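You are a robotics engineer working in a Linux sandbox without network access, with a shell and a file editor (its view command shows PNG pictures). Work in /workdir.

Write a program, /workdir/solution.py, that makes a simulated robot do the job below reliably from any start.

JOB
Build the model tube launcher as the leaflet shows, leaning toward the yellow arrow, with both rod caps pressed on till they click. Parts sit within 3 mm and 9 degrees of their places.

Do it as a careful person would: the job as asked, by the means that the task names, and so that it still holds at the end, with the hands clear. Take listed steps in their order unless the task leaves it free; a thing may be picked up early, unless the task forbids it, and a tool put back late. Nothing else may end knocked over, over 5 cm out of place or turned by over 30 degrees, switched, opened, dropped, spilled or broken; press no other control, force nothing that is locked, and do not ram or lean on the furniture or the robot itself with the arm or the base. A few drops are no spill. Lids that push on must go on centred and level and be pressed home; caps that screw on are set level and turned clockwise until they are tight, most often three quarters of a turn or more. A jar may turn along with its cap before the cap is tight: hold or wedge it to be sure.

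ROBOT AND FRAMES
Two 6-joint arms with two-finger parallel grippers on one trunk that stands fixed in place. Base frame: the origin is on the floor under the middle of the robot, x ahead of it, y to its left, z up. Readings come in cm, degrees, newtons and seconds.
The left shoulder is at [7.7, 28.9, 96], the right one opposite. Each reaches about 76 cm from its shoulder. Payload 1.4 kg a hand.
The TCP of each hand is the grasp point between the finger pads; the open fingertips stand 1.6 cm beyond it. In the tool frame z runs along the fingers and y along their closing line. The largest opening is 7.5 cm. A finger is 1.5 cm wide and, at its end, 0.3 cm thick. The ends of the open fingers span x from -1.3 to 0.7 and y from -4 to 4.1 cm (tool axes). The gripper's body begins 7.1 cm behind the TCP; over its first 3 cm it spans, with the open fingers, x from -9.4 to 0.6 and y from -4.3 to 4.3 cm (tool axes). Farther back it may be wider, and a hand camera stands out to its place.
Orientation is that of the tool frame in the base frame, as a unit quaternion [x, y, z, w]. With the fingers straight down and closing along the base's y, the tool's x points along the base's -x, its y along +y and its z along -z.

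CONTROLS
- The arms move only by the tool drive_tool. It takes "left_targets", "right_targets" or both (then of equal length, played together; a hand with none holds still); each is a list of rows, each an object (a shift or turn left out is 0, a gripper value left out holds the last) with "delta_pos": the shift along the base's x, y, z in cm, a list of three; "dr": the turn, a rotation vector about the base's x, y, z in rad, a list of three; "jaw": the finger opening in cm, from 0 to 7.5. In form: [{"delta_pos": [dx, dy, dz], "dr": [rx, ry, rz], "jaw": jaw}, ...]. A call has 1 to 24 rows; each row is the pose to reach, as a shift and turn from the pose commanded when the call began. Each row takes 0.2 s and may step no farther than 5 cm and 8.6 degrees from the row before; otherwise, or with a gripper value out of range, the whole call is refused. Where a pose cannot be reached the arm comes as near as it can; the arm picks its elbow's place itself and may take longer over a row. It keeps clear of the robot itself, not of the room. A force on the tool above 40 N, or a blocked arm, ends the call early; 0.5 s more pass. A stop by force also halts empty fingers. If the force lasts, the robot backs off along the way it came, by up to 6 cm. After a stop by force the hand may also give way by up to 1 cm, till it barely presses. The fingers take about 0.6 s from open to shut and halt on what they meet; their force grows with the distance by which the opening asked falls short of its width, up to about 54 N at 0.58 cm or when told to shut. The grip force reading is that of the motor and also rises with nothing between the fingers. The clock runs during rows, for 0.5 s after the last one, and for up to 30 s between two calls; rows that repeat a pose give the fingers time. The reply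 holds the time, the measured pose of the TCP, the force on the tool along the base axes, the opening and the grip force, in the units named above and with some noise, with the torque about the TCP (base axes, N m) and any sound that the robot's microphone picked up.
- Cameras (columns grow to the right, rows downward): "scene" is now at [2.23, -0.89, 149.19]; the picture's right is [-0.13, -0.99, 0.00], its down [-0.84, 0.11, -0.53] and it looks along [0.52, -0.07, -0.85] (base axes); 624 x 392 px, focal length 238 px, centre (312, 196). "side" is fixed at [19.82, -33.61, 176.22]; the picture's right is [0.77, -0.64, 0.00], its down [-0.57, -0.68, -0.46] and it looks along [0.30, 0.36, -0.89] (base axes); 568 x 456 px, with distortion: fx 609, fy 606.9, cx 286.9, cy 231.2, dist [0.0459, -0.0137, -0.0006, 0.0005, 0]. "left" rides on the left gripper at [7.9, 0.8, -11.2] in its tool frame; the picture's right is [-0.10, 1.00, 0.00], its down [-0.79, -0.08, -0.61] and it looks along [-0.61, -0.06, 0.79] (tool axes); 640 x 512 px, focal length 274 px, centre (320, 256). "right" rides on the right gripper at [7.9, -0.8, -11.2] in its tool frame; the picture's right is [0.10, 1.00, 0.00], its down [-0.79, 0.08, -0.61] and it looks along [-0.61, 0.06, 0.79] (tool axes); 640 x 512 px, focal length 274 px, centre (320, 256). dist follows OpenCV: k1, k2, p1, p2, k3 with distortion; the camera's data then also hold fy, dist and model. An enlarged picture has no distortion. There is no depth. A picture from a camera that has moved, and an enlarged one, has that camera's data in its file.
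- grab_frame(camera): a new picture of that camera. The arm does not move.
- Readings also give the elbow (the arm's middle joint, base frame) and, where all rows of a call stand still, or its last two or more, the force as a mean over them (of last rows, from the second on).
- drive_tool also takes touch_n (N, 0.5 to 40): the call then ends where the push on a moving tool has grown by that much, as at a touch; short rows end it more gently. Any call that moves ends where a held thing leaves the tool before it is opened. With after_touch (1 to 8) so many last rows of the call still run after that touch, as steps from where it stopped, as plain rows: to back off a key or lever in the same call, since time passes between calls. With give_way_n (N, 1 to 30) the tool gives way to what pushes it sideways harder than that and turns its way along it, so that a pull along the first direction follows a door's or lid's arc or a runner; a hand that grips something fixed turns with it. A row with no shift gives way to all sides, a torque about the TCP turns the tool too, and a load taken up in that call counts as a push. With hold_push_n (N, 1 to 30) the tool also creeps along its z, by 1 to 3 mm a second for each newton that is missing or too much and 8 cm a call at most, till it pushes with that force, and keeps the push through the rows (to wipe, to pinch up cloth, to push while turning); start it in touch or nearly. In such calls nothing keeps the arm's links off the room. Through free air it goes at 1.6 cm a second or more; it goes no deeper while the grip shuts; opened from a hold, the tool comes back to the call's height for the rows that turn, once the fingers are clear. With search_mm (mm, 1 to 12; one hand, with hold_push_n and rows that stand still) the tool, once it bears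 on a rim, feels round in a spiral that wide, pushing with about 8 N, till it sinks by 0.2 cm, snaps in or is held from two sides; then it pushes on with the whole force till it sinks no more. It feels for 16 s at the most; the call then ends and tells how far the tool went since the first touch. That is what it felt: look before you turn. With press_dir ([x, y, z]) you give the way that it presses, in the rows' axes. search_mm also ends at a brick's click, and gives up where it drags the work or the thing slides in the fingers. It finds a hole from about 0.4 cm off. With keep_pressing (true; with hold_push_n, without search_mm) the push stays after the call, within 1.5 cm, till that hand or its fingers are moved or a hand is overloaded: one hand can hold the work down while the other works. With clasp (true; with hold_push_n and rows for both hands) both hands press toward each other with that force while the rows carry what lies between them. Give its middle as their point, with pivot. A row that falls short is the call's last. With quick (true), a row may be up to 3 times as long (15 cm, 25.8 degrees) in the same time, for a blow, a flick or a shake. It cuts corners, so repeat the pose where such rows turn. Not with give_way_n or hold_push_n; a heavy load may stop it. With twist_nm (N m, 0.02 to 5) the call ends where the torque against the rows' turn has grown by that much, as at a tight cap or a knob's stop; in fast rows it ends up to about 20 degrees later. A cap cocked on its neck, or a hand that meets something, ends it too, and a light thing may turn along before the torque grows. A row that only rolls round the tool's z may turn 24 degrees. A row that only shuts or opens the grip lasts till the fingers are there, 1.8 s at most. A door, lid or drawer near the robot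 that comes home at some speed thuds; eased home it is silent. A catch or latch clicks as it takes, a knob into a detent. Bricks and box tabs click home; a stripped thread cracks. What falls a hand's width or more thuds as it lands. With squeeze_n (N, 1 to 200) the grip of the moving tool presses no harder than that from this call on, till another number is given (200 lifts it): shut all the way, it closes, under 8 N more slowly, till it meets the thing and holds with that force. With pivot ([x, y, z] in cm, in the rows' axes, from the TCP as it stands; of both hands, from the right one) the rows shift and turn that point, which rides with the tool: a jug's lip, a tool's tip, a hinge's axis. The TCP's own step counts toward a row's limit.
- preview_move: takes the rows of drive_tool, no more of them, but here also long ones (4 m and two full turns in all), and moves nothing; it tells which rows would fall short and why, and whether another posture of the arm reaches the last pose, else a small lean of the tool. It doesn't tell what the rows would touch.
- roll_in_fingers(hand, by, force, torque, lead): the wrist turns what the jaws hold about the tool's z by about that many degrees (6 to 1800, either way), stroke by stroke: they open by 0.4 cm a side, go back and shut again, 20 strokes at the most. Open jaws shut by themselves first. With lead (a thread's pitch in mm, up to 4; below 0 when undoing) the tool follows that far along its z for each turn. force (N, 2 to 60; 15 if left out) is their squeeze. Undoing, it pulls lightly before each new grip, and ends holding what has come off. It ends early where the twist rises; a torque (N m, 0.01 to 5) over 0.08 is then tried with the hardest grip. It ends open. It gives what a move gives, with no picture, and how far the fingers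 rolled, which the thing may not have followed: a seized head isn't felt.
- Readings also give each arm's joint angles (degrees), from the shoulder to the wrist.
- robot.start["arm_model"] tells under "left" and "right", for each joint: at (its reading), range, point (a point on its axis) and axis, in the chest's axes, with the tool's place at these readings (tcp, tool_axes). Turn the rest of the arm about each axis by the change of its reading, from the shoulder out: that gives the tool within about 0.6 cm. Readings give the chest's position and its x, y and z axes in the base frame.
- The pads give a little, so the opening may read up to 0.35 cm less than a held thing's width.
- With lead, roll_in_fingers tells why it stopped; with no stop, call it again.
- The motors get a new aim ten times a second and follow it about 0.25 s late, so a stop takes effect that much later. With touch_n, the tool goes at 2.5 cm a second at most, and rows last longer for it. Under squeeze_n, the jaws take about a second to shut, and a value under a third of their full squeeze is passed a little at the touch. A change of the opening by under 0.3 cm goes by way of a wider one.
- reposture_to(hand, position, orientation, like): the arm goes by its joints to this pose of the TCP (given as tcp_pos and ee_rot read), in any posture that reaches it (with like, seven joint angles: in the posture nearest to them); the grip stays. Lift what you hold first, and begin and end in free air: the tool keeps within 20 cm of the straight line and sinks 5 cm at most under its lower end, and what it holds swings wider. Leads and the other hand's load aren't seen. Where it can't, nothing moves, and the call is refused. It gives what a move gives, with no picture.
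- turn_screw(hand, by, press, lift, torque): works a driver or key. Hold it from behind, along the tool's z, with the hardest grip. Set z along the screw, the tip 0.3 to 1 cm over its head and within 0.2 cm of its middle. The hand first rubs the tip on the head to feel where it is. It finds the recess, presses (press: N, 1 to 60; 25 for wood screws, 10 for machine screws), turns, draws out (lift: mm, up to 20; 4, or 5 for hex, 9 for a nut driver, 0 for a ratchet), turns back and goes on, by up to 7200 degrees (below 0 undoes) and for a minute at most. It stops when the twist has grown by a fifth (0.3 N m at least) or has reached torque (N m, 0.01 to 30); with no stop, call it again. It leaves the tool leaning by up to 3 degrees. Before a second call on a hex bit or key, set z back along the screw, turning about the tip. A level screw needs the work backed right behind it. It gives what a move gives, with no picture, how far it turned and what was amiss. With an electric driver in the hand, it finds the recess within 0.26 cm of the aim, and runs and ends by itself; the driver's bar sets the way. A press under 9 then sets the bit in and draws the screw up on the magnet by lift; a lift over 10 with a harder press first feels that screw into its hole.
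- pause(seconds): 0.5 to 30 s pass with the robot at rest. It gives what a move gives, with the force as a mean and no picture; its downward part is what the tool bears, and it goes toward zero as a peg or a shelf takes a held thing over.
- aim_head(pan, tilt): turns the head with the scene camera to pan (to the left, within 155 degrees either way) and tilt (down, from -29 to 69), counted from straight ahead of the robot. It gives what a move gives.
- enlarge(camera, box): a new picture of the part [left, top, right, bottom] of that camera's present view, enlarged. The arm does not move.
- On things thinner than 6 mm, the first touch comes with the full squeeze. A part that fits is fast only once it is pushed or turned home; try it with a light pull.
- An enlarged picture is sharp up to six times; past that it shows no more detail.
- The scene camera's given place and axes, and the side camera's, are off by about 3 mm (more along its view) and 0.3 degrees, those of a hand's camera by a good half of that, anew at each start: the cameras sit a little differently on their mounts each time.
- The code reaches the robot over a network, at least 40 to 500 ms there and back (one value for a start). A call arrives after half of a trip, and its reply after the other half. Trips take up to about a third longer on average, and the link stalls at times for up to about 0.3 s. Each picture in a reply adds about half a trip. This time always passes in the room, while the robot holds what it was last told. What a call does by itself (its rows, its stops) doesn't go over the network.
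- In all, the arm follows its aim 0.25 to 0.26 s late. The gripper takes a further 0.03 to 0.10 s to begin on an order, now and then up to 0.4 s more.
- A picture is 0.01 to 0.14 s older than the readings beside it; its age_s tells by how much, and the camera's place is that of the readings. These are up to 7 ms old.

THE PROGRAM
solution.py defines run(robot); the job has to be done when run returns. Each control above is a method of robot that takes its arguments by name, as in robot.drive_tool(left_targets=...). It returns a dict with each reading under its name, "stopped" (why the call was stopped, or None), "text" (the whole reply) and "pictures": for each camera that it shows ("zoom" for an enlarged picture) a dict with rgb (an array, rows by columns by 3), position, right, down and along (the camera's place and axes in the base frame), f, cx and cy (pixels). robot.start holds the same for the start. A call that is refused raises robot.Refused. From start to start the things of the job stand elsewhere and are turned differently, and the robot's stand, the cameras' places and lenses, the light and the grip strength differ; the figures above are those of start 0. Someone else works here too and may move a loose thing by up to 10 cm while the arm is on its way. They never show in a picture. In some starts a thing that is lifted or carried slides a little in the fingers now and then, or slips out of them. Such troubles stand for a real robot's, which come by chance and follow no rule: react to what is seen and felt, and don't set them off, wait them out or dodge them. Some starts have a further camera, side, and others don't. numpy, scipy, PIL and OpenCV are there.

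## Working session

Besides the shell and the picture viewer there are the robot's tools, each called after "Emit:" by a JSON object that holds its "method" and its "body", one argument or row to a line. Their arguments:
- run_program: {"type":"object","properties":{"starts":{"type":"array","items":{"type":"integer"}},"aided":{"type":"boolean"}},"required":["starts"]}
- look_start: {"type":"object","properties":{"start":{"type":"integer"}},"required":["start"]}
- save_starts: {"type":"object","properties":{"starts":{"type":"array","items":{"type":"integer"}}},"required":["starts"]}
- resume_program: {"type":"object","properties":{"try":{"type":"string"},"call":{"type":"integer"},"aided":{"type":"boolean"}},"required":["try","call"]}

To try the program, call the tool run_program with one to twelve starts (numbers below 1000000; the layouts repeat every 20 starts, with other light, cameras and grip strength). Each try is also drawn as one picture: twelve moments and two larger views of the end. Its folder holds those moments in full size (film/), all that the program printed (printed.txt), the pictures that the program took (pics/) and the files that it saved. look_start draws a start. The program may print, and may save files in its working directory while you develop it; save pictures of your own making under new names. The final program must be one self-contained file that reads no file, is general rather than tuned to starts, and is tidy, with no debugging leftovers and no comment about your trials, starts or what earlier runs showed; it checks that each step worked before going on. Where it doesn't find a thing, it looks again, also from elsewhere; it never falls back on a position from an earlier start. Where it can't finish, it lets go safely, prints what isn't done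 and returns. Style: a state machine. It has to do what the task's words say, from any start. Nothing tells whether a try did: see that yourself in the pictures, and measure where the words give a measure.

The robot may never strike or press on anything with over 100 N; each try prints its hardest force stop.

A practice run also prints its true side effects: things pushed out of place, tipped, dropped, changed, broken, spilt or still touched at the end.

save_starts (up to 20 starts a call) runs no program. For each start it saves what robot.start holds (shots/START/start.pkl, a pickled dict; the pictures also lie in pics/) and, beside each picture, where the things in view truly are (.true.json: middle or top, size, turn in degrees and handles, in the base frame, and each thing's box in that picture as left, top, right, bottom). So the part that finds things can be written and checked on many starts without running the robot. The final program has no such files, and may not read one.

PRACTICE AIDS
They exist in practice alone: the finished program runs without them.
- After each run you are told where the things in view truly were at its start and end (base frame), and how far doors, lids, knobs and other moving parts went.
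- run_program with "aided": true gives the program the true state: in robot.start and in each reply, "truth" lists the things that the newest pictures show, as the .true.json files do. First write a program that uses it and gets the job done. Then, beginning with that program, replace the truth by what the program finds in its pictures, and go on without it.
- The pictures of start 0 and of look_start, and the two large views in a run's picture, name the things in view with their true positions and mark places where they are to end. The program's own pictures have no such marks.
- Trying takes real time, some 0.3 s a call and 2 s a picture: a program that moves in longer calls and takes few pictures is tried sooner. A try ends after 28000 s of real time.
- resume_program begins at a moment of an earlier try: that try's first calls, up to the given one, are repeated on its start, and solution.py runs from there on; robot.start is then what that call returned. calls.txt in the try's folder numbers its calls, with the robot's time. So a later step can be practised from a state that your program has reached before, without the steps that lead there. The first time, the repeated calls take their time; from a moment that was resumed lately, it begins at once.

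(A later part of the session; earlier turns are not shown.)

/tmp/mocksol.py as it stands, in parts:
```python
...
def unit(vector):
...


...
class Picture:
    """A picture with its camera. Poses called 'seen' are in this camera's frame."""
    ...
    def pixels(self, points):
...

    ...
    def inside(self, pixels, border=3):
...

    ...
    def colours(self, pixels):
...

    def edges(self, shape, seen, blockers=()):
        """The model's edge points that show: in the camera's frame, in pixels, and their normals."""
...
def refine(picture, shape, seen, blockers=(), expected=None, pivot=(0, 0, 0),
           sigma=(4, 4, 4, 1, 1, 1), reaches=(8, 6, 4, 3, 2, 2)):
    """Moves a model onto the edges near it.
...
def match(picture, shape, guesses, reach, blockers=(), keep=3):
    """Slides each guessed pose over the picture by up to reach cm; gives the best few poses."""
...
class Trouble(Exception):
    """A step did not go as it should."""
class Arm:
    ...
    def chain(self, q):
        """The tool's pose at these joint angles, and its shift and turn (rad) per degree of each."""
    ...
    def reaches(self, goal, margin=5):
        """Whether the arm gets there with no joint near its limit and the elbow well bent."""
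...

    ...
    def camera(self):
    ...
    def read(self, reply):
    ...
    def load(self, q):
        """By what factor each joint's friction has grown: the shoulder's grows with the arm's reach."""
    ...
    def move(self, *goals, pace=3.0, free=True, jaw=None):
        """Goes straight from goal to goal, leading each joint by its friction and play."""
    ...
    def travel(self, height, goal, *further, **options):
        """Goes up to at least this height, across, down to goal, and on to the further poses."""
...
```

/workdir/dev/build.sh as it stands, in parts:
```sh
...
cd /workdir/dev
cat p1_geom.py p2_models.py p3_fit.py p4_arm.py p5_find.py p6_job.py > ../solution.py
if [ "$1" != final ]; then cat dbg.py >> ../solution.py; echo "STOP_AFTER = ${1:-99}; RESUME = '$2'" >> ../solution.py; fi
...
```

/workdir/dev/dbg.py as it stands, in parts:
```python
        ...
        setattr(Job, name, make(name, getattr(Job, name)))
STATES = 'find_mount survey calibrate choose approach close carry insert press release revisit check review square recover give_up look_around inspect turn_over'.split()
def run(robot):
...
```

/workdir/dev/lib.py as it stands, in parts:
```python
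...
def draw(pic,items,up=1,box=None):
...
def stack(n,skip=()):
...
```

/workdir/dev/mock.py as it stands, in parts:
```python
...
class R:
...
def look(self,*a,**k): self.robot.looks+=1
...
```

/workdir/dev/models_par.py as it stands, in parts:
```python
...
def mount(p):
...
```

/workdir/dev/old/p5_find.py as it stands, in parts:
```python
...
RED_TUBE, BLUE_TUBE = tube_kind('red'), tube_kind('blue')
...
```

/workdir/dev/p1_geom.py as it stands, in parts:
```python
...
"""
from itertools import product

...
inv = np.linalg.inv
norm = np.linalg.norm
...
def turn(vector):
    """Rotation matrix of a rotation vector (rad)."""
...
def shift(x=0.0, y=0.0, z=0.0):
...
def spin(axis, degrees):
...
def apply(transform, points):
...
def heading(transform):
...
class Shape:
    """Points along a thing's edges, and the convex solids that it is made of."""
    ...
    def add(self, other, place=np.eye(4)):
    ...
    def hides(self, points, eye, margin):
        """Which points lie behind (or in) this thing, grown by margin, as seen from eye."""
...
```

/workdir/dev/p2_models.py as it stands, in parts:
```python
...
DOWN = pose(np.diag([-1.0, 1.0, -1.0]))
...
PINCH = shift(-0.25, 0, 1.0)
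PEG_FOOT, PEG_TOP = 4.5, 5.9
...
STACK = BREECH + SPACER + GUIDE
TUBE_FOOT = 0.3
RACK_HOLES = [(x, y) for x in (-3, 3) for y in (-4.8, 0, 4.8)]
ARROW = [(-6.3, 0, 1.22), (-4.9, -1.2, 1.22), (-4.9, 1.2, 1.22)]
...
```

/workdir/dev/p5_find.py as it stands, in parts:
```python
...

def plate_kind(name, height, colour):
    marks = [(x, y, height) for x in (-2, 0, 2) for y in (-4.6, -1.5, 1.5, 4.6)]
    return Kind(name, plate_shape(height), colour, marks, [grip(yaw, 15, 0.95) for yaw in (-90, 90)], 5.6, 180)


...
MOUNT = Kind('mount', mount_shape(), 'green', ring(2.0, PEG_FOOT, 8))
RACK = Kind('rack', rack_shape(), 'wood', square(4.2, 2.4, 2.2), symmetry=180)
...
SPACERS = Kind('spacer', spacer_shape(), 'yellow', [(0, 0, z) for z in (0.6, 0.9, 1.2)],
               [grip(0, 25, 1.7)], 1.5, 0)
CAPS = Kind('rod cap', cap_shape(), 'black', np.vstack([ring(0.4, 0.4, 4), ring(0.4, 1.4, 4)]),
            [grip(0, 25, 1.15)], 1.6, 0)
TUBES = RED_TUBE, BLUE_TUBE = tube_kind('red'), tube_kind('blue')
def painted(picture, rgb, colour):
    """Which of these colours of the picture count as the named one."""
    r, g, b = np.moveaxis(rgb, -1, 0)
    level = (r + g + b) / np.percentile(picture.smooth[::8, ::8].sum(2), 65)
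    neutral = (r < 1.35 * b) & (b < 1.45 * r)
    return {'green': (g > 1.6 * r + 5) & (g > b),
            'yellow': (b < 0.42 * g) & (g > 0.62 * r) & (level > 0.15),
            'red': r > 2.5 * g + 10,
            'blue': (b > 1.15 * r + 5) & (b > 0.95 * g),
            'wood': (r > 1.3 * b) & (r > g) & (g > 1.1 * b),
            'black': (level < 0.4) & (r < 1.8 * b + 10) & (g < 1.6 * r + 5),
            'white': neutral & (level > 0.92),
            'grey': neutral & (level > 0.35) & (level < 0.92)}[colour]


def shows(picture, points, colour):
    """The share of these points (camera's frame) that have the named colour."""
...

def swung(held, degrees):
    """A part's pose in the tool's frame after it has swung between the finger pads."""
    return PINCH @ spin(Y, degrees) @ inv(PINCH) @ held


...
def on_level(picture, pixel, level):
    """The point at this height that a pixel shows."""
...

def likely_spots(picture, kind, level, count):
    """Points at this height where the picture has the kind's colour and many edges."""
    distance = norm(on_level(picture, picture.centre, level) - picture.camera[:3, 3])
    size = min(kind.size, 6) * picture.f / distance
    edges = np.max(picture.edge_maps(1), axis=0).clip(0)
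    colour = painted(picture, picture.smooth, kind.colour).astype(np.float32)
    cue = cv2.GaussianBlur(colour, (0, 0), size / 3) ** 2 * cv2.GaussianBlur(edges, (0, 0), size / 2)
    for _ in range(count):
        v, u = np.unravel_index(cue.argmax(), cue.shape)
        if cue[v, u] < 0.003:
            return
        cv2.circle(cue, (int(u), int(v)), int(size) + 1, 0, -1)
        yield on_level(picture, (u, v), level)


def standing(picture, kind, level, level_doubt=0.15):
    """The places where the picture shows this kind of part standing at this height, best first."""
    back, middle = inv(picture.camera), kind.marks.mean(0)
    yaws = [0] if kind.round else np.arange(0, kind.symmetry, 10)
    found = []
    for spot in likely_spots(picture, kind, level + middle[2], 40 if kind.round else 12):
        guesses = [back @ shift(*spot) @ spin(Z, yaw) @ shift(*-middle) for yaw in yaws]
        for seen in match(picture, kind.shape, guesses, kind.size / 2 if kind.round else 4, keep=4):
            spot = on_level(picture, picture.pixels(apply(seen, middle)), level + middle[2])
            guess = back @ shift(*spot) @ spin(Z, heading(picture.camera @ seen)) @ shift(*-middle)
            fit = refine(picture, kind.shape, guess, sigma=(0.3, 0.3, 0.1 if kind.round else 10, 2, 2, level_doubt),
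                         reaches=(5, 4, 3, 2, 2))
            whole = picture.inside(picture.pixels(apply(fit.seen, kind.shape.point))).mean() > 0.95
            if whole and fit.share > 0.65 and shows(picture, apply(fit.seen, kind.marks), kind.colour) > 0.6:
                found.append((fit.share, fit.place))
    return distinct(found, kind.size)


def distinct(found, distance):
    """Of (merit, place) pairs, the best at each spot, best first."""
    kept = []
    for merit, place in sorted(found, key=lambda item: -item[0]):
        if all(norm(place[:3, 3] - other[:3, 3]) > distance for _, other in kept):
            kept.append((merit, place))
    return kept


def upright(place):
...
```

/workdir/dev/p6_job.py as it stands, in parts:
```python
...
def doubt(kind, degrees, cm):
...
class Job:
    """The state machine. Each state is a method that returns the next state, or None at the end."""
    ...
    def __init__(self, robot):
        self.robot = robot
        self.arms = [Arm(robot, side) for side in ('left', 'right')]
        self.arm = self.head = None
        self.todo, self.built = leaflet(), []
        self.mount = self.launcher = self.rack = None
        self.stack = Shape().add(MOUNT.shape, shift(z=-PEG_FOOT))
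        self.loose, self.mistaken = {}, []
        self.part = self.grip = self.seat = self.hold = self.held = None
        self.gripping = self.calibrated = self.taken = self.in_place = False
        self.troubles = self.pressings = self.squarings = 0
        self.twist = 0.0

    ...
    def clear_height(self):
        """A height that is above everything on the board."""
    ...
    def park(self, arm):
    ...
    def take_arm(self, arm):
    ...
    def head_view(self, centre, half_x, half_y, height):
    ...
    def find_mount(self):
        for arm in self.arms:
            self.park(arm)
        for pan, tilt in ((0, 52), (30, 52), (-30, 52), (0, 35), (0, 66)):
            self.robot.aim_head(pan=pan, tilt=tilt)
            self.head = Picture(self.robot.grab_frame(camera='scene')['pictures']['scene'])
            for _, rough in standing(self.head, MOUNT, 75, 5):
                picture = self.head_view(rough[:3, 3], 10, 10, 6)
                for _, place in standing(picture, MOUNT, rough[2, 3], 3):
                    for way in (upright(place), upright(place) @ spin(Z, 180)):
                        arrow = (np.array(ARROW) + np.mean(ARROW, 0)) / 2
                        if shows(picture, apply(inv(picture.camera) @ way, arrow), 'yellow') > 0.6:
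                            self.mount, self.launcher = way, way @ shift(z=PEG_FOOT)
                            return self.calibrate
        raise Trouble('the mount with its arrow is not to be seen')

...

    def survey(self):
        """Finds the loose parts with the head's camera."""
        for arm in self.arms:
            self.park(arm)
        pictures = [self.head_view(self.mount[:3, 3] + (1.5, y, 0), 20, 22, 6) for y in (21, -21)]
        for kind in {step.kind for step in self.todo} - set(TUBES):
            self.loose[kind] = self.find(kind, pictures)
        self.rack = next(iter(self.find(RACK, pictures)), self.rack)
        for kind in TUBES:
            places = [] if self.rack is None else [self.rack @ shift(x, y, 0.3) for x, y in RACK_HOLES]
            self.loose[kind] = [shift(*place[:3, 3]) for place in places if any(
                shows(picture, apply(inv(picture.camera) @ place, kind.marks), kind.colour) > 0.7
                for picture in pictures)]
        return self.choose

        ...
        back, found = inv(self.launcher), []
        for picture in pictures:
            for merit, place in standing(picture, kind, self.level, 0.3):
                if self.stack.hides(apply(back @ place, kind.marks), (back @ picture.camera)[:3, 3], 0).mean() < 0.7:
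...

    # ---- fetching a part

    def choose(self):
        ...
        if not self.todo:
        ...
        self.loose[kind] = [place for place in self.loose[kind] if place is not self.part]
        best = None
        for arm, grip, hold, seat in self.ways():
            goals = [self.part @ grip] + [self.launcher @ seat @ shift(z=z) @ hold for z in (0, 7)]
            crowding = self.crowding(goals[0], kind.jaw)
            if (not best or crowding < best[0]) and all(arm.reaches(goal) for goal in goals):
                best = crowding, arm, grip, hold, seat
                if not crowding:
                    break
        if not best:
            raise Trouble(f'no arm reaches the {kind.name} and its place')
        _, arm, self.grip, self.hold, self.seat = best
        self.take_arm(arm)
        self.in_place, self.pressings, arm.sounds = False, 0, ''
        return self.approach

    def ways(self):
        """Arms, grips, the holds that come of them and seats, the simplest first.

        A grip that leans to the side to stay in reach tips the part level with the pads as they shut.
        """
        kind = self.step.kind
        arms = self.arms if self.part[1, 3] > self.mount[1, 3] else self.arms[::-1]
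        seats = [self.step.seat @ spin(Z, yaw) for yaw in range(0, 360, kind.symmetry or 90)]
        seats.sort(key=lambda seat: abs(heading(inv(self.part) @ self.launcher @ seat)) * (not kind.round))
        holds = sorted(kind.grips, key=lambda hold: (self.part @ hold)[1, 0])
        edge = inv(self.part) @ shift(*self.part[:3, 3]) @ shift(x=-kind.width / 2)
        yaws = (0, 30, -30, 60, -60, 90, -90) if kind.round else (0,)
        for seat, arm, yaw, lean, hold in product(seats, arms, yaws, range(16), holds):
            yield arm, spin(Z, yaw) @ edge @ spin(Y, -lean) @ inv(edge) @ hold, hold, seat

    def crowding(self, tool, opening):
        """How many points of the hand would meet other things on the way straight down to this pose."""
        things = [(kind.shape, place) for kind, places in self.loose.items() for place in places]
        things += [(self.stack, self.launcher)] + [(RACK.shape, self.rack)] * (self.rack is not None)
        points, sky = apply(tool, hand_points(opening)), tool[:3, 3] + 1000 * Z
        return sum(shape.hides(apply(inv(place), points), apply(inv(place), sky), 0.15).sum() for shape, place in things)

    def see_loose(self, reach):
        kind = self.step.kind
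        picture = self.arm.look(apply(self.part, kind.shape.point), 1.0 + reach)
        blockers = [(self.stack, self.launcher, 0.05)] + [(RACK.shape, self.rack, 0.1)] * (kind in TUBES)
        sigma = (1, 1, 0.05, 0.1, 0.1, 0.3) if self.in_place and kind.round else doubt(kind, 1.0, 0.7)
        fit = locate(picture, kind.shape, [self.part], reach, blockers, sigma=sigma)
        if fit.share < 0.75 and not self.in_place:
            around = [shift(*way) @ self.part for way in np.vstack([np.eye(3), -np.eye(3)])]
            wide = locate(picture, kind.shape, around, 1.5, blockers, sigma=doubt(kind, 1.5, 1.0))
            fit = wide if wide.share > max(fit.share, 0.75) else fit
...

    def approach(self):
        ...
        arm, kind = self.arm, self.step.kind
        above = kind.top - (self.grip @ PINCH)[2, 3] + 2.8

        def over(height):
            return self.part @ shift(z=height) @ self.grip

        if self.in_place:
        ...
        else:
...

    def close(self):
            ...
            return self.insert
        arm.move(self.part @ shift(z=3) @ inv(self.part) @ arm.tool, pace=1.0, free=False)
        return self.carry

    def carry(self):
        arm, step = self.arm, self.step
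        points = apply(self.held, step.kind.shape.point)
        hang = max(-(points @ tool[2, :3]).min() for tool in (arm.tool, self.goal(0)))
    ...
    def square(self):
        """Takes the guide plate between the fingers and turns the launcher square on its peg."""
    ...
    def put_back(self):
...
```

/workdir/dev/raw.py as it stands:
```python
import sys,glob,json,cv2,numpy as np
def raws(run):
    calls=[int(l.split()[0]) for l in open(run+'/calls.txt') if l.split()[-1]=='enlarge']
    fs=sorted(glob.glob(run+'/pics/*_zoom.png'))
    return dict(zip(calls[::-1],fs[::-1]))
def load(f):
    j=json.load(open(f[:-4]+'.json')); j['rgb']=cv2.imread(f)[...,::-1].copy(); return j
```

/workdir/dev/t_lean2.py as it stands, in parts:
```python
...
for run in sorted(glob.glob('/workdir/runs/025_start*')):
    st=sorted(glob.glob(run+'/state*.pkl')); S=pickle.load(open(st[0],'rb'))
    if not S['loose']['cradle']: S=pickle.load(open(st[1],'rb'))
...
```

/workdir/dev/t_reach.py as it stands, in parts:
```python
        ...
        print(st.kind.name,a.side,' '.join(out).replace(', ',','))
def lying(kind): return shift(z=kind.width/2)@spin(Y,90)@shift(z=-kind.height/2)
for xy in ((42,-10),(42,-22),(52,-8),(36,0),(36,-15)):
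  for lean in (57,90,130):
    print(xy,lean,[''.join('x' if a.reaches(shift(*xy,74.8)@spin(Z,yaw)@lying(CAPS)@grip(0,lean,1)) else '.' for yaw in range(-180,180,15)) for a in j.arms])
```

View /workdir/pics/m0.png

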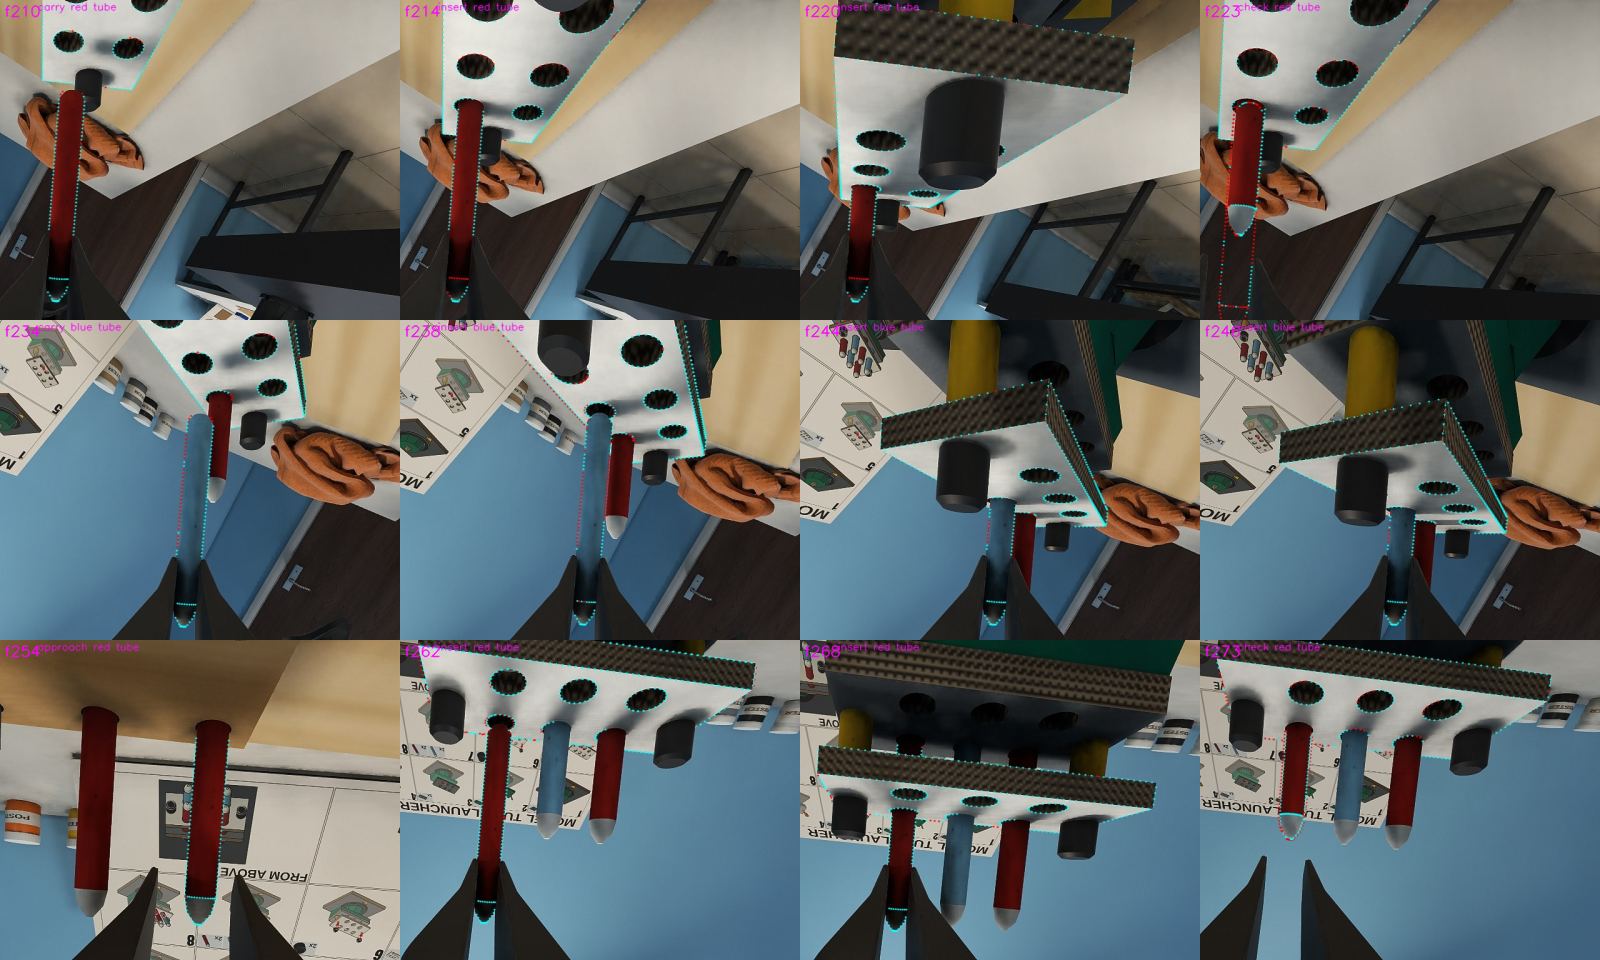

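```bash
cd /workdir/dev; python3 - <<'E'
def sub(f,a,b):
    s=open(f).read(); assert s.count(a)==1,(f,a,s.count(a)); open(f,'w').write(s.replace(a,b))
def between(f,a,b,new):
    s=open(f).read(); i=s.index(a); j=s.index(b,i); open(f,'w').write(s[:i]+new+s[j:])
sub('p2_models.py',"TUBE_FOOT = 0.3\n","TUBE_FOOT, BOARD = 0.3, 0.8\n")
sub('p5_find.py','''def plate_kind(''','''def lying(kind):
    """A round part on its side, with its top toward +x and its own -x up."""
    return shift(z=kind.width / 2) @ spin(Y, 90) @ shift(z=-kind.height / 2)


def lies(place):
    return place[2, 2] < 0.5


def side_grip(kind, lean=57, flip=0):
    """A grip on a lying part, at this angle to its axis, with the fingertips just clear of the table."""
    tips = 0.6 * np.sin(np.radians(lean)) + 0.84 * abs(np.cos(np.radians(lean)))
    pinch = shift(kind.width / 2 - tips - 0.1, 0, (kind.grips[0] @ PINCH)[2, 3])
    return pinch @ spin(X, flip) @ grip(0, lean, 0)


def plate_kind(''')
between('p5_find.py','def standing(','def distinct(','''def resting(picture, kind, rest, level_doubt, tilt_doubt=0.3):
    """Where the picture shows parts of this kind, best first: at rest but for a level shift and turn."""
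    back, mark = inv(picture.camera), kind.marks.mean(0)
    middle, up = apply(rest, mark), np.abs(rest[2, :3])
    sigma = np.r_[tilt_doubt + 10 * up, level_doubt * up + 2 * (1 - up)]
    sigma[2] = 0.1 if kind.round else sigma[2]
    yaws = np.arange(0, 360 if lies(rest) else kind.symmetry or 1, 10)

    def guess(spot, yaw):
        return back @ shift(*spot) @ spin(Z, yaw) @ shift(*-middle) @ rest

    found = []
    for spot in likely_spots(picture, kind, middle[2], 40 if kind.round else 12):
        guesses = [guess(spot, yaw) for yaw in yaws]
        for seen in match(picture, kind.shape, guesses, 0.8 if kind.round else 4, keep=4):
            spot = on_level(picture, picture.pixels(apply(seen, mark)), middle[2])
            fit = refine(picture, kind.shape, guess(spot, heading(picture.camera @ seen @ inv(rest))),
                         sigma=sigma, reaches=(5, 4, 3, 2, 2))
            whole = picture.inside(picture.pixels(apply(fit.seen, kind.shape.point))).mean() > 0.95
            if whole and fit.share > 0.65 and shows(picture, apply(fit.seen, kind.marks), kind.colour) > 0.6:
                found.append((fit.share, fit.place))
    return distinct(found, kind.size)


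''')
sub('p6_job.py',"standing(self.head, MOUNT, 75, 5)","resting(self.head, MOUNT, shift(z=75), 5)")
sub('p6_job.py',"standing(picture, MOUNT, rough[2, 3], 3)","resting(picture, MOUNT, shift(z=rough[2, 3]), 3)")
between('p6_job.py','    def survey(self):','    # ---- fetching a part','''    def overview(self):
        for arm in self.arms:
            self.park(arm)
        return [self.head_view(self.mount[:3, 3] + (1.5, y, 0), 20, 22, 6) for y in (21, -21)]

    def hand_view(self, spot, half_x, half_y):
        """A picture round this spot by the nearer hand, from above all that stands on the board."""
        self.take_arm(self.arms[0 if spot[1] > self.mount[1, 3] else 1])
        height = self.clear_height() + 3
        self.arm.travel(height, shift(spot[0] - 5, spot[1], height) @ spin(Y, -15) @ DOWN, jaw=7.5)
        return self.arm.look(spot + square(half_x, half_y, 0))

    def find(self, kind, pictures, rests, *doubts):
        """The places of the loose parts of this kind. What lies in line with the launcher is not taken for one."""
        back, found = inv(self.launcher), []
        for picture, rest in product(pictures, rests):
            for merit, place in resting(picture, kind, shift(z=self.level) @ rest, *doubts):
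                if self.stack.hides(apply(back @ place, kind.marks), (back @ picture.camera)[:3, 3], 0).mean() < 0.7:
                    found.append((merit, place))
        return [place for _, place in distinct(found, kind.size)]

    def survey(self):
        """Finds the parts that stand on the board or in the rack, with the head's camera."""
        pictures = self.overview()
        for kind in {step.kind for step in self.todo} - set(TUBES):
            self.loose[kind] = [upright(place) for place in self.find(kind, pictures, [shift()], 0.3)]
        self.rack = next(map(upright, self.find(RACK, pictures, [shift()], 0.3)), self.rack)
        for kind in TUBES:
            places = [] if self.rack is None else [self.rack @ shift(x, y, TUBE_FOOT) for x, y in RACK_HOLES]
            self.loose[kind] = [shift(*place[:3, 3]) for place in places if any(
                shows(picture, apply(inv(picture.camera) @ place, kind.marks), kind.colour) > 0.7
                for picture in pictures)]
        for kind, places in self.loose.items():
            self.loose[kind] = [place for place in places
                                if all(norm(place[:2, 3] - spot) > 1.5 for spot in self.mistaken)]
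        return self.choose

    def look_around(self):
        """Seeks a missing part, which may have fallen: with the head, then with the hands from spot to spot.

        A close look settles how it lies, and at what height.
        """
        kind = self.step.kind
        rests = [shift()] + [lying(kind)] * kind.round
        spots = ((-6, 0), (6, 0), (-6, 18), (6, 18), (-6, -18), (6, -18), (-16, 10), (-16, -10))
        views = ([self.hand_view(self.mount[:3, 3] + (x, y, 0), 10, 14)] for x, y in spots)
        for pictures in chain([self.overview()], views):
            for rough in self.find(kind, pictures, [shift(z=0.6) @ rest for rest in rests], 1.0, 3)[:4]:
                points = apply(rough, kind.shape.point)
                close = self.hand_view(points.mean(0), *np.ptp(points, axis=0)[:2] / 2 + 3)
                places = [shift(z=z) @ rest for z in (-BOARD, 0, 1.2, 2.2) for rest in rests]
                self.loose[kind] = self.find(kind, [close], places, 0.6, 5)[:1]
                if self.loose[kind]:
                    return self.choose
        raise Trouble(f'no {kind.name} is to be seen')

''')
sub('p1_geom.py',"from itertools import product","from itertools import chain, product")
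between('p6_job.py','        best = None\n        for arm, grip, hold, seat in self.ways():','    def crowding(','''        best = None
        for way in self.side_ways() if lies(self.part) else self.ways():
            arm, grip, hold, seat, spot = way
            goals = [self.launcher @ seat @ shift(z=z) @ hold for z in (0, 7)]
            goals = [self.part @ grip] + (goals if spot is None else [spot @ hold, spot @ side_grip(kind)])
            crowding = self.crowding(goals[0], kind.jaw)
            if (not best or crowding < best[0]) and all(arm.reaches(goal) for goal in goals):
                best = crowding, way
                if not crowding:
                    break
        if not best:
            raise Trouble(f'no arm reaches the {kind.name} and its place')
        arm, self.grip, self.hold, self.seat, self.spot = best[1]
        self.take_arm(arm)
        self.in_place, self.pressings, arm.sounds = False, 0, ''
        return self.approach

    def nearer_first(self):
        return self.arms if self.part[1, 3] > self.mount[1, 3] else self.arms[::-1]

    def ways(self):
        """Arms, grips, the holds that come of them and seats for a standing part, the simplest first.

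        A grip that leans to the side to stay in reach tips the part level with the pads as they shut.
        """
        kind = self.step.kind
        seats = [self.step.seat @ spin(Z, yaw) for yaw in range(0, 360, kind.symmetry or 90)]
        seats.sort(key=lambda seat: abs(heading(inv(self.part) @ self.launcher @ seat)) * (not kind.round))
        holds = sorted(kind.grips, key=lambda hold: (self.part @ hold)[1, 0])
        edge = inv(self.part) @ shift(*self.part[:3, 3]) @ shift(x=-kind.width / 2)
        yaws = (0, 30, -30, 60, -60, 90, -90) if kind.round else (0,)
        for seat, arm, yaw, lean, hold in product(seats, self.nearer_first(), yaws, range(16), holds):
            yield arm, spin(Z, yaw) @ edge @ spin(Y, -lean) @ inv(edge) @ hold, hold, seat, None

    def side_ways(self):
        """The same for a lying part; failing those, with a spot before the board to lay it down handier."""
        kind, hold = self.step.kind, side_grip(self.step.kind)
        for yaw, arm in product((30, -30, 0, 60, -60), self.nearer_first()):
            yield arm, hold, hold, self.step.seat @ spin(Z, yaw), None
        for arm, lean, flip, way in product(self.nearer_first(), (90, 105, 75, 120, 60), (0, 180), (1, -1)):
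            side, hold = 1 if arm.side == 'left' else -1, side_grip(kind, lean, flip)
            spot = shift(*self.mount[:3, 3] + (-13, 13 * side, 0.2 - BOARD)) @ spin(Z, 100 * way - 25 * side)
            yield arm, hold, hold, self.step.seat, spot @ lying(kind)

''')
sub('p6_job.py',"self.part = self.grip = self.seat = self.hold = self.held = None","self.part = self.grip = self.hold = self.held = self.seat = self.spot = None")
sub('p6_job.py',"        sigma = (1, 1, 0.05, 0.1, 0.1, 0.3) if self.in_place and kind.round else doubt(kind, 1.0, 0.7)\n",
"""        degrees = 5 if lies(self.part) else 1
        sigma = (1, 1, 0.05, 0.1, 0.1, 0.3) if self.in_place and kind.round else doubt(kind, degrees, 0.7)
""")
sub('p6_job.py',"sigma=doubt(kind, 1.5, 1.0))","sigma=doubt(kind, 1.5 * degrees, 1.0))")
sub('p6_job.py',"""        above = kind.top - (self.grip @ PINCH)[2, 3] + 2.8

        def over(height):
            return self.part @ shift(z=height) @ self.grip
""","""        up, top = (-X, kind.width / 2) if lies(self.part) else (Z, kind.top)
        above = top - (self.grip @ PINCH)[:3, 3] @ up + 2.8

        def over(height):
            return self.part @ shift(*up * height) @ self.grip
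""")
sub('p6_job.py',"""        arm.move(self.part @ shift(z=3) @ inv(self.part) @ arm.tool, pace=1.0, free=False)
        return self.carry

    def carry(self):
        arm, step = self.arm, self.step
""","""        up = Z if lies(self.part) else self.part[:3, 2]
        arm.move(shift(*up * 3) @ arm.tool, pace=1.0, free=False)
        return self.carry

    def lay_down(self):
        self.part = self.spot
        self.put_back()
        self.loose[self.step.kind].append(self.spot)
        self.troubles += 1
        return self.choose if self.troubles < self.TRIES else self.give_up

    def carry(self):
        if self.spot is not None:
            return self.lay_down
        arm, step = self.arm, self.step
""")
sub('dbg.py',"look_around inspect turn_over","look_around lay_down")
E
python3 mock.py 0 | tail -4 | cut -c1-200
cat > t_fall.py <<'E'
from lib import *
import time
for s in (40,41,42,43):
    run=f'/workdir/runs/026_start{s}'; R=raws(run); cs=sorted(R); pics=[Picture(load(R[c])) for c in cs[-3:-1]]
    S=pickle.load(open(sorted(glob.glob(run+'/state*.pkl'))[0],'rb')); j=Job.__new__(Job); j.mount=S['mount']; j.launcher=S['launcher']; j.stack=Shape().add(MOUNT.shape, shift(z=-PEG_FOOT))
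    T=pickle.load(open(run+'/truth.pkl','rb'))
    for kind in (SPACERS,CAPS,RED_TUBE,BLUE_TUBE):
        t=time.time(); rests=[shift(),lying(kind)]; found=[]
        for pic,rest in product(pics,rests): found+=resting(pic,kind,shift(z=j.level+.6)@rest,1.0,3)
        print(s,kind.name,'%.0fs'%(time.time()-t),'; '.join('%.2f %s %s'%(m,np.round(apply(p,(0,0,kind.height/2)),1),'L%.0f'%np.degrees(np.arctan2(p[1,2],p[0,2])) if lies(p) else 'U') for m,p in distinct(found,kind.size)[:7]))
        print('      true',[(x['centre'],x['tilt']) for x in T if x['name'].replace('launch ','')==kind.name])
E
python3 t_fall.py
```

```text
blue tube right [ 58. -22.  75.] q [10. 43. 80. 27. 95.  9.] seat q [ 50.  24. 110.   3. 129.  34.] 192 106 1856
Done. The cradle is 0.0 degrees off the arrow.
205 110 2000 {'left': array([-37.,  -9.,  25.,  19.,  68., -92.]), 'right': array([-41., -18.,  24.,   1.,  81., -55.])} {'left': array([ 41.,  70., 111.,  81.,  94.,  33.]), 'right': array([ 61.,  54
[[29.0, -47.0, 99.0], [31.9, -37.1, 98.5], [34.7, -27.7, 97.9], [36.4, -21.9, 97.6], [38.7, -14.2, 97.2], [40.5, -7.9, 96.9], [41.8, -3.5, 96.6], [42.5, -1.0, 96.5], [42.6, -0.6, 96.5], [42.6, -0.6, 9
40 spacer 1s 0.97 [ 43.8 -16.1  76.7] U; 0.91 [ 40.6 -11.9  75.8] L17; 0.76 [ 40.5 -11.9  76. ] L-163; 0.70 [42.8  2.1 76.2] L-89
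      true [([40.6, -11.3, 75.5], 90), ([43.9, -15.5, 76.1], 0)]
40 rod cap 6s 0.87 [ 43.  -26.3  76.2] L-34; 0.86 [ 45.1 -19.8  76.2] L-25; 0.71 [70.2 -2.9 76.5] L-92
      true [([45.2, -19.2, 75.6], 0), ([43.0, -25.7, 75.6], 0)]
40 red tube 2s 0.95 [53.6 -6.4 76.2] L25; 0.83 [ 57.7 -12.5  81. ] U; 0.82 [ 57.9 -17.4  80.9] U; 0.77 [53.2 -6.5 76.5] L-155; 0.73 [ 56.  -16.8  81. ] U; 0.68 [52.1 -6.9 76.8] L-153; 0.67 [ 58.8 -17.7  76.8] L-17
      true [([58.0, -12.0, 80.3], 0), ([58.0, -16.8, 80.3], 0), ([54.0, -5.8, 75.4], 90)]
40 blue tube 8s 
      true [([58.0, -21.6, 80.3], 0), ([51.3, -14.7, 82.2], 0), ([52.0, -21.6, 80.3], 0)]
41 spacer 1s 0.96 [ 44.7 -14.6  75.9] U; 0.95 [42.8 -1.5 76. ] U; 0.75 [42.5  3.  75.5] L-88; 0.71 [ 44.4 -14.5  75.9] L-16
      true [([42.7, -2.0, 77.3], 0), ([45.1, -15.1, 76.1], 0)]
41 rod cap 5s 0.85 [ 44. -20.  76.] U; 0.83 [ 44.9 -22.2  75.8] L-85; 0.74 [ 60.4 -49.3  75.8] L-72; 0.68 [72.6 -6.5 75.8] L80; 0.68 [ 59.3 -47.5  75.7] L-88; 0.68 [ 59.  -21.5  75.8] L-20; 0.66 [ 52.4 -21.5  75.8] L60
      true [([45.6, -22.8, 75.6], 87), ([44.7, -20.7, 75.6], 0)]
41 red tube 2s 0.91 [ 57.3 -16.2  80.4] U; 0.91 [ 57.2 -11.4  80.4] U; 0.79 [ 52.1 -11.6  79.5] U; 0.70 [ 54.5 -12.2  75.2] L-13; 0.65 [ 56.5 -12.6  76.1] L167
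      true [([58.0, -12.0, 80.3], 0), ([58.0, -16.8, 80.3], 0), ([52.0, -12.1, 80.3], 0)]
41 blue tube 4s 0.78 [ 59.2 -37.6  75.7] L84; 0.72 [ 67.3 -32.9  76.1] L3; 0.69 [ 59.  -43.3  75.6] L93; 0.67 [ 59.1 -43.9  75.6] L-86; 0.67 [ 58.8 -40.4  76. ] L86; 0.66 [ 62.  -37.6  76. ] L82
      true [([58.0, -21.6, 80.3], 0), ([51.9, -16.9, 80.3], 0), ([52.0, -21.6, 80.3], 0)]
42 spacer 1s 0.98 [ 44.1 -13.9  76.9] U; 0.82 [42.5  3.2 76.7] L-89; 0.80 [42.9 -7.5 76.6] L-62
      true [([43.5, -8.0, 75.5], 90), ([44.5, -14.4, 76.1], 0)]
42 rod cap 5s 0.82 [ 43.4 -25.9  76.9] U; 0.73 [ 40.6 -19.8  76.9] L62; 0.73 [ 40.5 -19.8  77.1] L-112; 0.72 [ 59.8 -35.5  77. ] L-55; 0.70 [71.2 22.9 77. ] L7; 0.65 [70.1  4.7 77. ] L-85
      true [([41.4, -20.5, 75.6], 87), ([44.1, -26.6, 75.6], 0)]
42 red tube 2s 0.81 [ 57.5 -11.6  81.2] U; 0.80 [ 57.6 -16.4  81.1] U; 0.73 [ 51.2 -11.1  80.9] U
      true [([58.0, -12.0, 80.3], 0), ([58.0, -16.8, 80.3], 0), ([51.8, -11.5, 80.3], 7)]
42 blue tube 4s 0.82 [ 58.9 -37.8  76.9] L84; 0.76 [ 58.1 -37.5  78. ] L81; 0.68 [ 58.6 -42.2  76.9] L-90; 0.68 [ 58.8 -40.6  76.7] L88
      true [([58.0, -21.6, 80.3], 0), ([53.6, -9.2, 77.4], 102), ([52.0, -21.6, 80.3], 0)]
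43 spacer 1s 0.85 [42.3 -8.3 75.8] L-47; 0.72 [45.7 -9.4 76.4] L-100; 0.70 [45.9 -9.4 76.3] L71; 0.67 [42.3 -8.3 75.8] L133
      true [([42.3, -7.9, 75.5], 90), ([46.2, -9.1, 75.5], 90)]
43 rod cap 5s 0.82 [ 43.5 -26.9  76.3] U; 0.80 [ 43.9 -18.5  76. ] L-19; 0.79 [ 60.8 -50.3  76.5] L-71; 0.67 [72.8 16.7 76.3] L-15; 0.65 [70.2 -0.4 76.4] L-89
      true [([43.8, -18.1, 75.6], 0), ([43.6, -26.6, 75.6], 0)]
43 red tube 2s 0.89 [ 58.1 -17.2  80.6] U; 0.86 [ 58.  -12.4  80.7] U; 0.66 [ 56.1 -12.   80.7] U
      true [([58.0, -12.0, 80.3], 0), ([58.0, -16.8, 80.3], 0), ([51.9, -12.0, 80.3], 0)]
43 blue tube 4s 
      true [([58.0, -21.6, 80.3], 0), ([51.0, -10.6, 82.2], 0), ([52.0, -21.6, 80.3], 0)]
```

```bash
cd /workdir/dev; cat > t_blue.py <<'E'
from lib import *
out=[]
for run in sorted(glob.glob('/workdir/runs/01[89]_start*')+glob.glob('/workdir/runs/025_start*')):
    st=sorted(glob.glob(run+'/state*.pkl'))
    if not st: continue
    S=pickle.load(open(st[0],'rb')); R=raws(run); c=S['calls']
    if c not in R: continue
    pic=Picture(load(R[c])); back=inv(pic.camera)
    col=np.array([pic.colours(pic.pixels(apply(back@p,BLUE_TUBE.marks))).mean(0) for p in S['loose']['blue tube']])
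    base=pic.colours(pic.pixels(apply(back@S['mount'],[(-4,-6,1.2),(4,-6,1.2)]))).mean(0)
    tab=pic.colours(pic.pixels(apply(back@S['mount'],[(-13,-10,-.8),(-13,-20,-.8)]))).mean(0)
    f=lambda c:'%3.0f %.2f %.2f'%(c[1],c[1]/c[0],c[2]/c[1])
    print(run[-11:],' | '.join(f(c) for c in col),' base',f(base),' table',f(tab))
E
python3 t_blue.py
```

```text
018_start17 110 1.41 1.16 | 108 1.39 1.16 | 110 1.38 1.15  base 118 0.99 1.00  table 202 0.93 0.95
018_start18 117 1.53 1.23 | 114 1.55 1.27 | 116 1.54 1.24  base  89 1.10 1.06  table 180 1.00 0.98
018_start19 121 1.42 1.11 | 118 1.41 1.11 | 118 1.40 1.11  base 108 0.97 0.95  table 193 0.94 0.91
018_start20 109 1.43 1.17 | 106 1.43 1.18 | 109 1.43 1.19  base 115 1.01 1.04  table 198 0.95 0.96
018_start21 127 1.36 1.11 | 125 1.35 1.11 | 125 1.35 1.11  base 133 0.97 0.96  table 228 0.92 0.92
018_start22 134 1.42 1.18 | 131 1.44 1.20 | 130 1.42 1.20  base  99 0.99 1.01  table 196 0.94 0.94
018_start23 129 1.42 1.12 | 126 1.44 1.15 | 128 1.46 1.14  base 115 1.00 0.97  table 210 0.95 0.93
018_start24 160 1.42 1.15 | 158 1.45 1.16 | 156 1.46 1.17  base 117 1.03 1.01  table 221 0.97 0.96
018_start25 137 1.38 1.13 | 130 1.37 1.13 | 130 1.39 1.14  base 135 0.97 0.98  table 222 0.94 0.94
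018_start26 119 1.47 1.11 | 115 1.50 1.14 | 117 1.48 1.13  base 108 1.02 0.95  table 197 0.97 0.92
019_start27 106 1.47 1.15 | 104 1.45 1.14 | 103 1.45 1.15  base  95 1.02 0.96  table 175 0.95 0.91
019_start28 141 1.34 1.09 | 138 1.35 1.11 | 138 1.34 1.11  base 116 0.93 0.94  table 211 0.91 0.91
019_start29 126 1.52 1.18 | 124 1.51 1.18 | 123 1.52 1.18  base 109 1.08 1.02  table 197 0.99 0.96
019_start30 115 1.48 1.14 | 111 1.46 1.15 | 113 1.46 1.15  base 106 1.03 0.97  table 197 0.97 0.93
019_start31 121 1.48 1.13 | 115 1.46 1.12 | 117 1.44 1.11  base 117 1.02 0.96  table 206 0.96 0.91
019_start32 109 1.45 1.16 | 104 1.44 1.15 | 109 1.42 1.15  base 107 1.00 0.99  table 188 0.95 0.93
019_start33 124 1.41 1.09 | 123 1.42 1.11 | 126 1.44 1.11  base 115 1.00 0.95  table 206 0.95 0.91
019_start34 108 1.48 1.14 | 103 1.46 1.13 | 106 1.46 1.13  base 112 1.05 0.99  table 194 0.97 0.94
019_start35 103 1.43 1.14 | 101 1.46 1.17 | 107 1.44 1.17  base 111 1.03 1.01  table 191 0.96 0.95
019_start36 146 1.54 1.19 | 145 1.57 1.21 | 148 1.54 1.20  base 129 1.10 1.05  table 221 1.01 0.98
019_start37 118 1.51 1.17 | 110 1.46 1.15 | 111 1.50 1.18  base  89 1.03 1.01  table 174 0.96 0.94
019_start39  92 1.42 1.09 |  87 1.40 1.08 |  93 1.41 1.11  base 118 1.03 1.00  table 209 0.97 0.95
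025_start38 123 1.54 1.20 | 123 1.55 1.21 | 121 1.57 1.22  base  90 1.08 1.05  table 176 1.00 0.97
025_start40 168 1.57 1.23 | 156 1.58 1.25 | 159 1.56 1.25  base 137 1.11 1.09  table 245 1.02 1.01
025_start41  98 1.48 1.11 |  93 1.49 1.15 | 100 1.47 1.13  base 102 1.06 0.99  table 183 0.99 0.92
025_start42 129 1.42 1.13 | 128 1.43 1.14 | 126 1.42 1.15  base  97 0.98 0.96  table 201 0.93 0.90
025_start43 101 1.36 1.04 |  95 1.35 1.04 | 101 1.38 1.06  base 131 1.02 0.98  table 223 0.96 0.94
025_start44  98 1.38 1.13 |  98 1.40 1.15 |  99 1.40 1.15  base  94 0.96 0.97  table 180 0.92 0.91
025_start45 105 1.54 1.21 | 108 1.55 1.22 | 106 1.54 1.23  base  87 1.07 1.04  table 168 0.98 0.97
025_start46 106 1.56 1.23 | 104 1.55 1.23 | 103 1.56 1.23  base 102 1.10 1.07  table 199 1.00 0.98
025_start47 117 1.45 1.17 | 118 1.45 1.18 | 114 1.48 1.20  base 103 1.02 1.04  table 192 0.93 0.95
025_start48 143 1.46 1.16 | 135 1.43 1.15 | 135 1.45 1.18  base 130 1.04 1.02  table 225 0.96 0.94
```

```bash
cd /workdir/dev; python3 - <<'E'
def sub(f,a,b):
    s=open(f).read(); assert s.count(a)==1,(f,a,s.count(a)); open(f,'w').write(s.replace(a,b))
sub('p5_find.py',"'blue': (b > 1.15 * r + 5) & (b > 0.95 * g),","'blue': (g > 1.18 * r) & (g < 2.3 * r) & (b > 0.95 * g) & (b < 1.55 * g),")
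sub('p5_find.py','''    """Points at this height where the picture has the kind's colour and many edges."""''','''    """Points at this height where the picture has many edges and the kind's colour, in no larger a patch."""''')
sub('p5_find.py',"    for _ in range(count):\n        v, u","    if kind.round:\n        cue *= 1 - cv2.GaussianBlur(colour, (0, 0), 1.5 * size)\n    for _ in range(40 if kind.round else 12):\n        v, u")
sub('p5_find.py',"def likely_spots(picture, kind, level, count):","def likely_spots(picture, kind, level):")
sub('p5_find.py',"likely_spots(picture, kind, middle[2], 40 if kind.round else 12)","likely_spots(picture, kind, middle[2])")
sub('p6_job.py',"        self.arm.travel(height, shift(spot[0] - 5, spot[1], height) @ spin(Y, -15) @ DOWN, jaw=7.5)",
"        x, y = np.clip(spot[:2] - (5, 0), (26, -45), (50, 45))\n        self.arm.travel(height, shift(x, y, height) @ spin(Y, -15) @ DOWN, jaw=7.5)")
E
python3 t_fall.py | grep -A1 "blue\|cap"
```

```text
40 rod cap 10s 0.87 [ 43.  -26.3  76.2] L-34; 0.86 [ 45.1 -19.8  76.2] L-25; 0.71 [70.2 -2.9 76.5] L-92; 0.70 [ 52.3 -17.4  76.4] L-35
      true [([45.2, -19.2, 75.6], 0), ([43.0, -25.7, 75.6], 0)]
--
40 blue tube 8s 0.85 [ 52.7 -15.7  80.8] U; 0.81 [ 52.  -22.2  80.7] U; 0.79 [ 57.9 -22.2  80.9] U; 0.72 [ 56.1 -16.8  76.4] L-17; 0.71 [ 56.1 -16.8  77. ] L163; 0.69 [ 54.3 -16.3  76.9] L163; 0.69 [ 58.2 -17.5  77.1] L162
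      true [([58.0, -21.6, 80.3], 0), ([51.3, -14.7, 82.2], 0), ([52.0, -21.6, 80.3], 0)]
--
41 rod cap 10s 0.85 [ 44. -20.  76.] U; 0.83 [ 44.9 -22.2  75.8] L-85; 0.73 [ 60.3 -49.2  75.9] L-70; 0.68 [72.6 -6.5 75.8] L80; 0.68 [ 59.  -21.5  75.8] L-20; 0.66 [ 52.4 -21.5  75.8] L60
      true [([45.6, -22.8, 75.6], 87), ([44.7, -20.7, 75.6], 0)]
--
41 blue tube 7s 0.86 [ 51.5 -21.   80.2] U; 0.83 [ 57.3 -20.9  80.4] U; 0.76 [ 52.  -16.5  79.4] U; 0.69 [ 59.  -43.2  75.7] L93; 0.68 [ 54.5 -17.3  75. ] L-19; 0.68 [ 59.1 -42.1  75.5] L-89; 0.67 [ 58.8 -40.4  76. ] L86
      true [([58.0, -21.6, 80.3], 0), ([51.9, -16.9, 80.3], 0), ([52.0, -21.6, 80.3], 0)]
--
42 rod cap 6s 0.82 [ 43.4 -25.9  76.9] U; 0.73 [ 40.6 -19.8  76.9] L62; 0.73 [ 40.5 -19.8  77.1] L-112; 0.72 [ 59.8 -35.5  77. ] L-55; 0.70 [71.2 22.9 77. ] L7; 0.65 [70.1  4.7 77. ] L-85; 0.65 [ 62.4 -34.2  76.9] L-70
      true [([41.4, -20.5, 75.6], 87), ([44.1, -26.6, 75.6], 0)]
--
42 blue tube 5s 0.83 [ 58.9 -37.8  76.9] L84; 0.80 [ 51.5 -21.1  81.1] U; 0.77 [ 57.4 -21.1  81.3] U; 0.76 [ 58.1 -37.5  77.9] L81; 0.68 [ 58.6 -42.1  76.9] L-90; 0.68 [ 58.9 -40.7  76.6] L88; 0.68 [ 57.6 -37.2  78.5] L-100
      true [([58.0, -21.6, 80.3], 0), ([53.6, -9.2, 77.4], 102), ([52.0, -21.6, 80.3], 0)]
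--
43 rod cap 5s 0.82 [ 43.5 -26.9  76.3] U; 0.80 [ 43.9 -18.5  76. ] L-19; 0.77 [ 60.7 -50.3  76.5] L-71; 0.67 [72.8 16.7 76.3] L-14; 0.66 [ 59.9 -48.8  76.3] L-81; 0.65 [70.2 -0.4 76.4] L-89
      true [([43.8, -18.1, 75.6], 0), ([43.6, -26.6, 75.6], 0)]
--
43 blue tube 5s 0.88 [ 52.  -21.9  80.7] U; 0.84 [ 58.  -22.   80.7] U; 0.78 [ 52.6 -11.4  80.4] U; 0.70 [ 59.6 -38.6  76.4] L83
      true [([58.0, -21.6, 80.3], 0), ([51.0, -10.6, 82.2], 0), ([52.0, -21.6, 80.3], 0)]
```

```bash
cd /workdir/dev; python3 - <<'E'
def sub(f,a,b):
    s=open(f).read(); assert s.count(a)==1,(f,a,s.count(a)); open(f,'w').write(s.replace(a,b))
sub('p5_find.py','''def swung(''','''def looks_like(picture, kind, seen):
    """Whether a part so seen is wholly in view and has its colour; a thin one's must end at both its sides."""
    marks = apply(seen, kind.marks)
    side = kind.width * unit(np.cross(seen[:3, 2], marks[0]))
    return (picture.inside(picture.pixels(apply(seen, kind.shape.point))).mean() > 0.95
            and shows(picture, marks, kind.colour) > 0.6
            and all(shows(picture, marks + way * side, kind.colour) < 0.7 for way in (-1, 1) if kind.round))


def swung(''')
sub('p5_find.py','''            whole = picture.inside(picture.pixels(apply(fit.seen, kind.shape.point))).mean() > 0.95
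            if whole and fit.share > 0.65 and shows(picture, apply(fit.seen, kind.marks), kind.colour) > 0.6:
''','''            if fit.share > 0.65 and looks_like(picture, kind, fit.seen):
''')
E
python3 t_fall.py | grep -A1 "blue\|cap" | grep -v "^--\|true"
cat > t_b42.py <<'E'
from lib import *
run='/workdir/runs/026_start42'; R=raws(run); cs=sorted(R); pic=Picture(load(R[cs[-2]])); kind=BLUE_TUBE
S=pickle.load(open(sorted(glob.glob(run+'/state*.pkl'))[0],'rb'))
im=np.ascontiguousarray(pic.rgb.astype(np.uint8)); m=painted(pic,pic.smooth,'blue'); back=inv(pic.camera)
for i,spot in enumerate(likely_spots(pic,kind,S['mount'][2,3]+1.3)):
    px=pic.pixels(apply(back,spot)); cv2.putText(im,str(i),tuple(int(v) for v in px),0,.3,(255,0,255),1)
_r=refine; got=[]
def refine(*a,**k):
    f=_r(*a,**k); c=apply(f.place,(0,0,5.2))
    if abs(c[0]-54)<2 and abs(c[1]+9)<3: got.append((f.share,f)); 
    return f
resting(pic,kind,shift(z=S['mount'][2,3]+.6)@lying(kind),1,3)
got.sort(key=lambda x:-x[0]); print([(round(s,2),apply(f.place,(0,0,5.2)),f.place[:3,2],looks_like(pic,kind,f.seen)) for s,f in got[:5]])
d=draw(pic,[(kind.shape,got[0][1].seen,())],3)[200:200+392,300:300+624]
cv2.imwrite('/workdir/pics/m0.png',np.hstack([im,np.dstack([m*255]*3).astype(np.uint8),d])[...,::-1])
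E
python3 t_b42.py
```

```text
40 rod cap 10s 0.87 [ 43.  -26.3  76.2] L-34; 0.86 [ 45.1 -19.8  76.2] L-25; 0.71 [70.2 -2.9 76.5] L-92; 0.70 [ 52.3 -17.4  76.4] L-35
40 blue tube 9s 0.85 [ 52.7 -15.7  80.8] U; 0.81 [ 52.  -22.2  80.7] U; 0.79 [ 57.9 -22.2  80.9] U; 0.72 [ 56.1 -16.8  76.4] L-17; 0.71 [ 56.1 -16.8  77. ] L163; 0.69 [ 54.3 -16.3  76.9] L163; 0.69 [ 58.2 -17.5  77.1] L162
41 rod cap 10s 0.85 [ 44. -20.  76.] U; 0.83 [ 44.9 -22.2  75.8] L-85; 0.73 [ 60.3 -49.2  75.9] L-70; 0.68 [72.6 -6.5 75.8] L80; 0.68 [ 59.  -21.5  75.8] L-20; 0.66 [ 52.4 -21.5  75.8] L60
41 blue tube 6s 0.86 [ 51.5 -21.   80.2] U; 0.83 [ 57.3 -20.9  80.4] U; 0.76 [ 52.  -16.5  79.4] U; 0.68 [ 54.5 -17.3  75. ] L-19
42 rod cap 8s 0.82 [ 43.4 -25.9  76.9] U; 0.73 [ 40.6 -19.8  76.9] L62; 0.73 [ 40.5 -19.8  77.1] L-112; 0.72 [ 59.8 -35.5  77. ] L-55; 0.65 [70.1  4.7 77. ] L-85
42 blue tube 5s 0.80 [ 51.5 -21.1  81.1] U; 0.77 [ 57.4 -21.1  81.3] U; 0.68 [ 58.9 -40.7  76.6] L88
43 rod cap 6s 0.82 [ 43.5 -26.9  76.3] U; 0.80 [ 43.9 -18.5  76. ] L-19; 0.77 [ 60.7 -50.3  76.5] L-71; 0.66 [ 59.9 -48.8  76.3] L-81; 0.65 [70.2 -0.4 76.4] L-89
43 blue tube 6s 0.88 [ 52.  -21.9  80.7] U; 0.84 [ 58.  -22.   80.7] U; 0.78 [ 52.6 -11.4  80.4] U
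[]Traceback (most recent call last):
  File "/workdir/dev/t_b42.py", line 14, in <module>
    d=draw(pic,[(kind.shape,got[0][1].seen,())],3)[200:200+392,300:300+624]
                            ~~~^^^
IndexError: list index out of range
```

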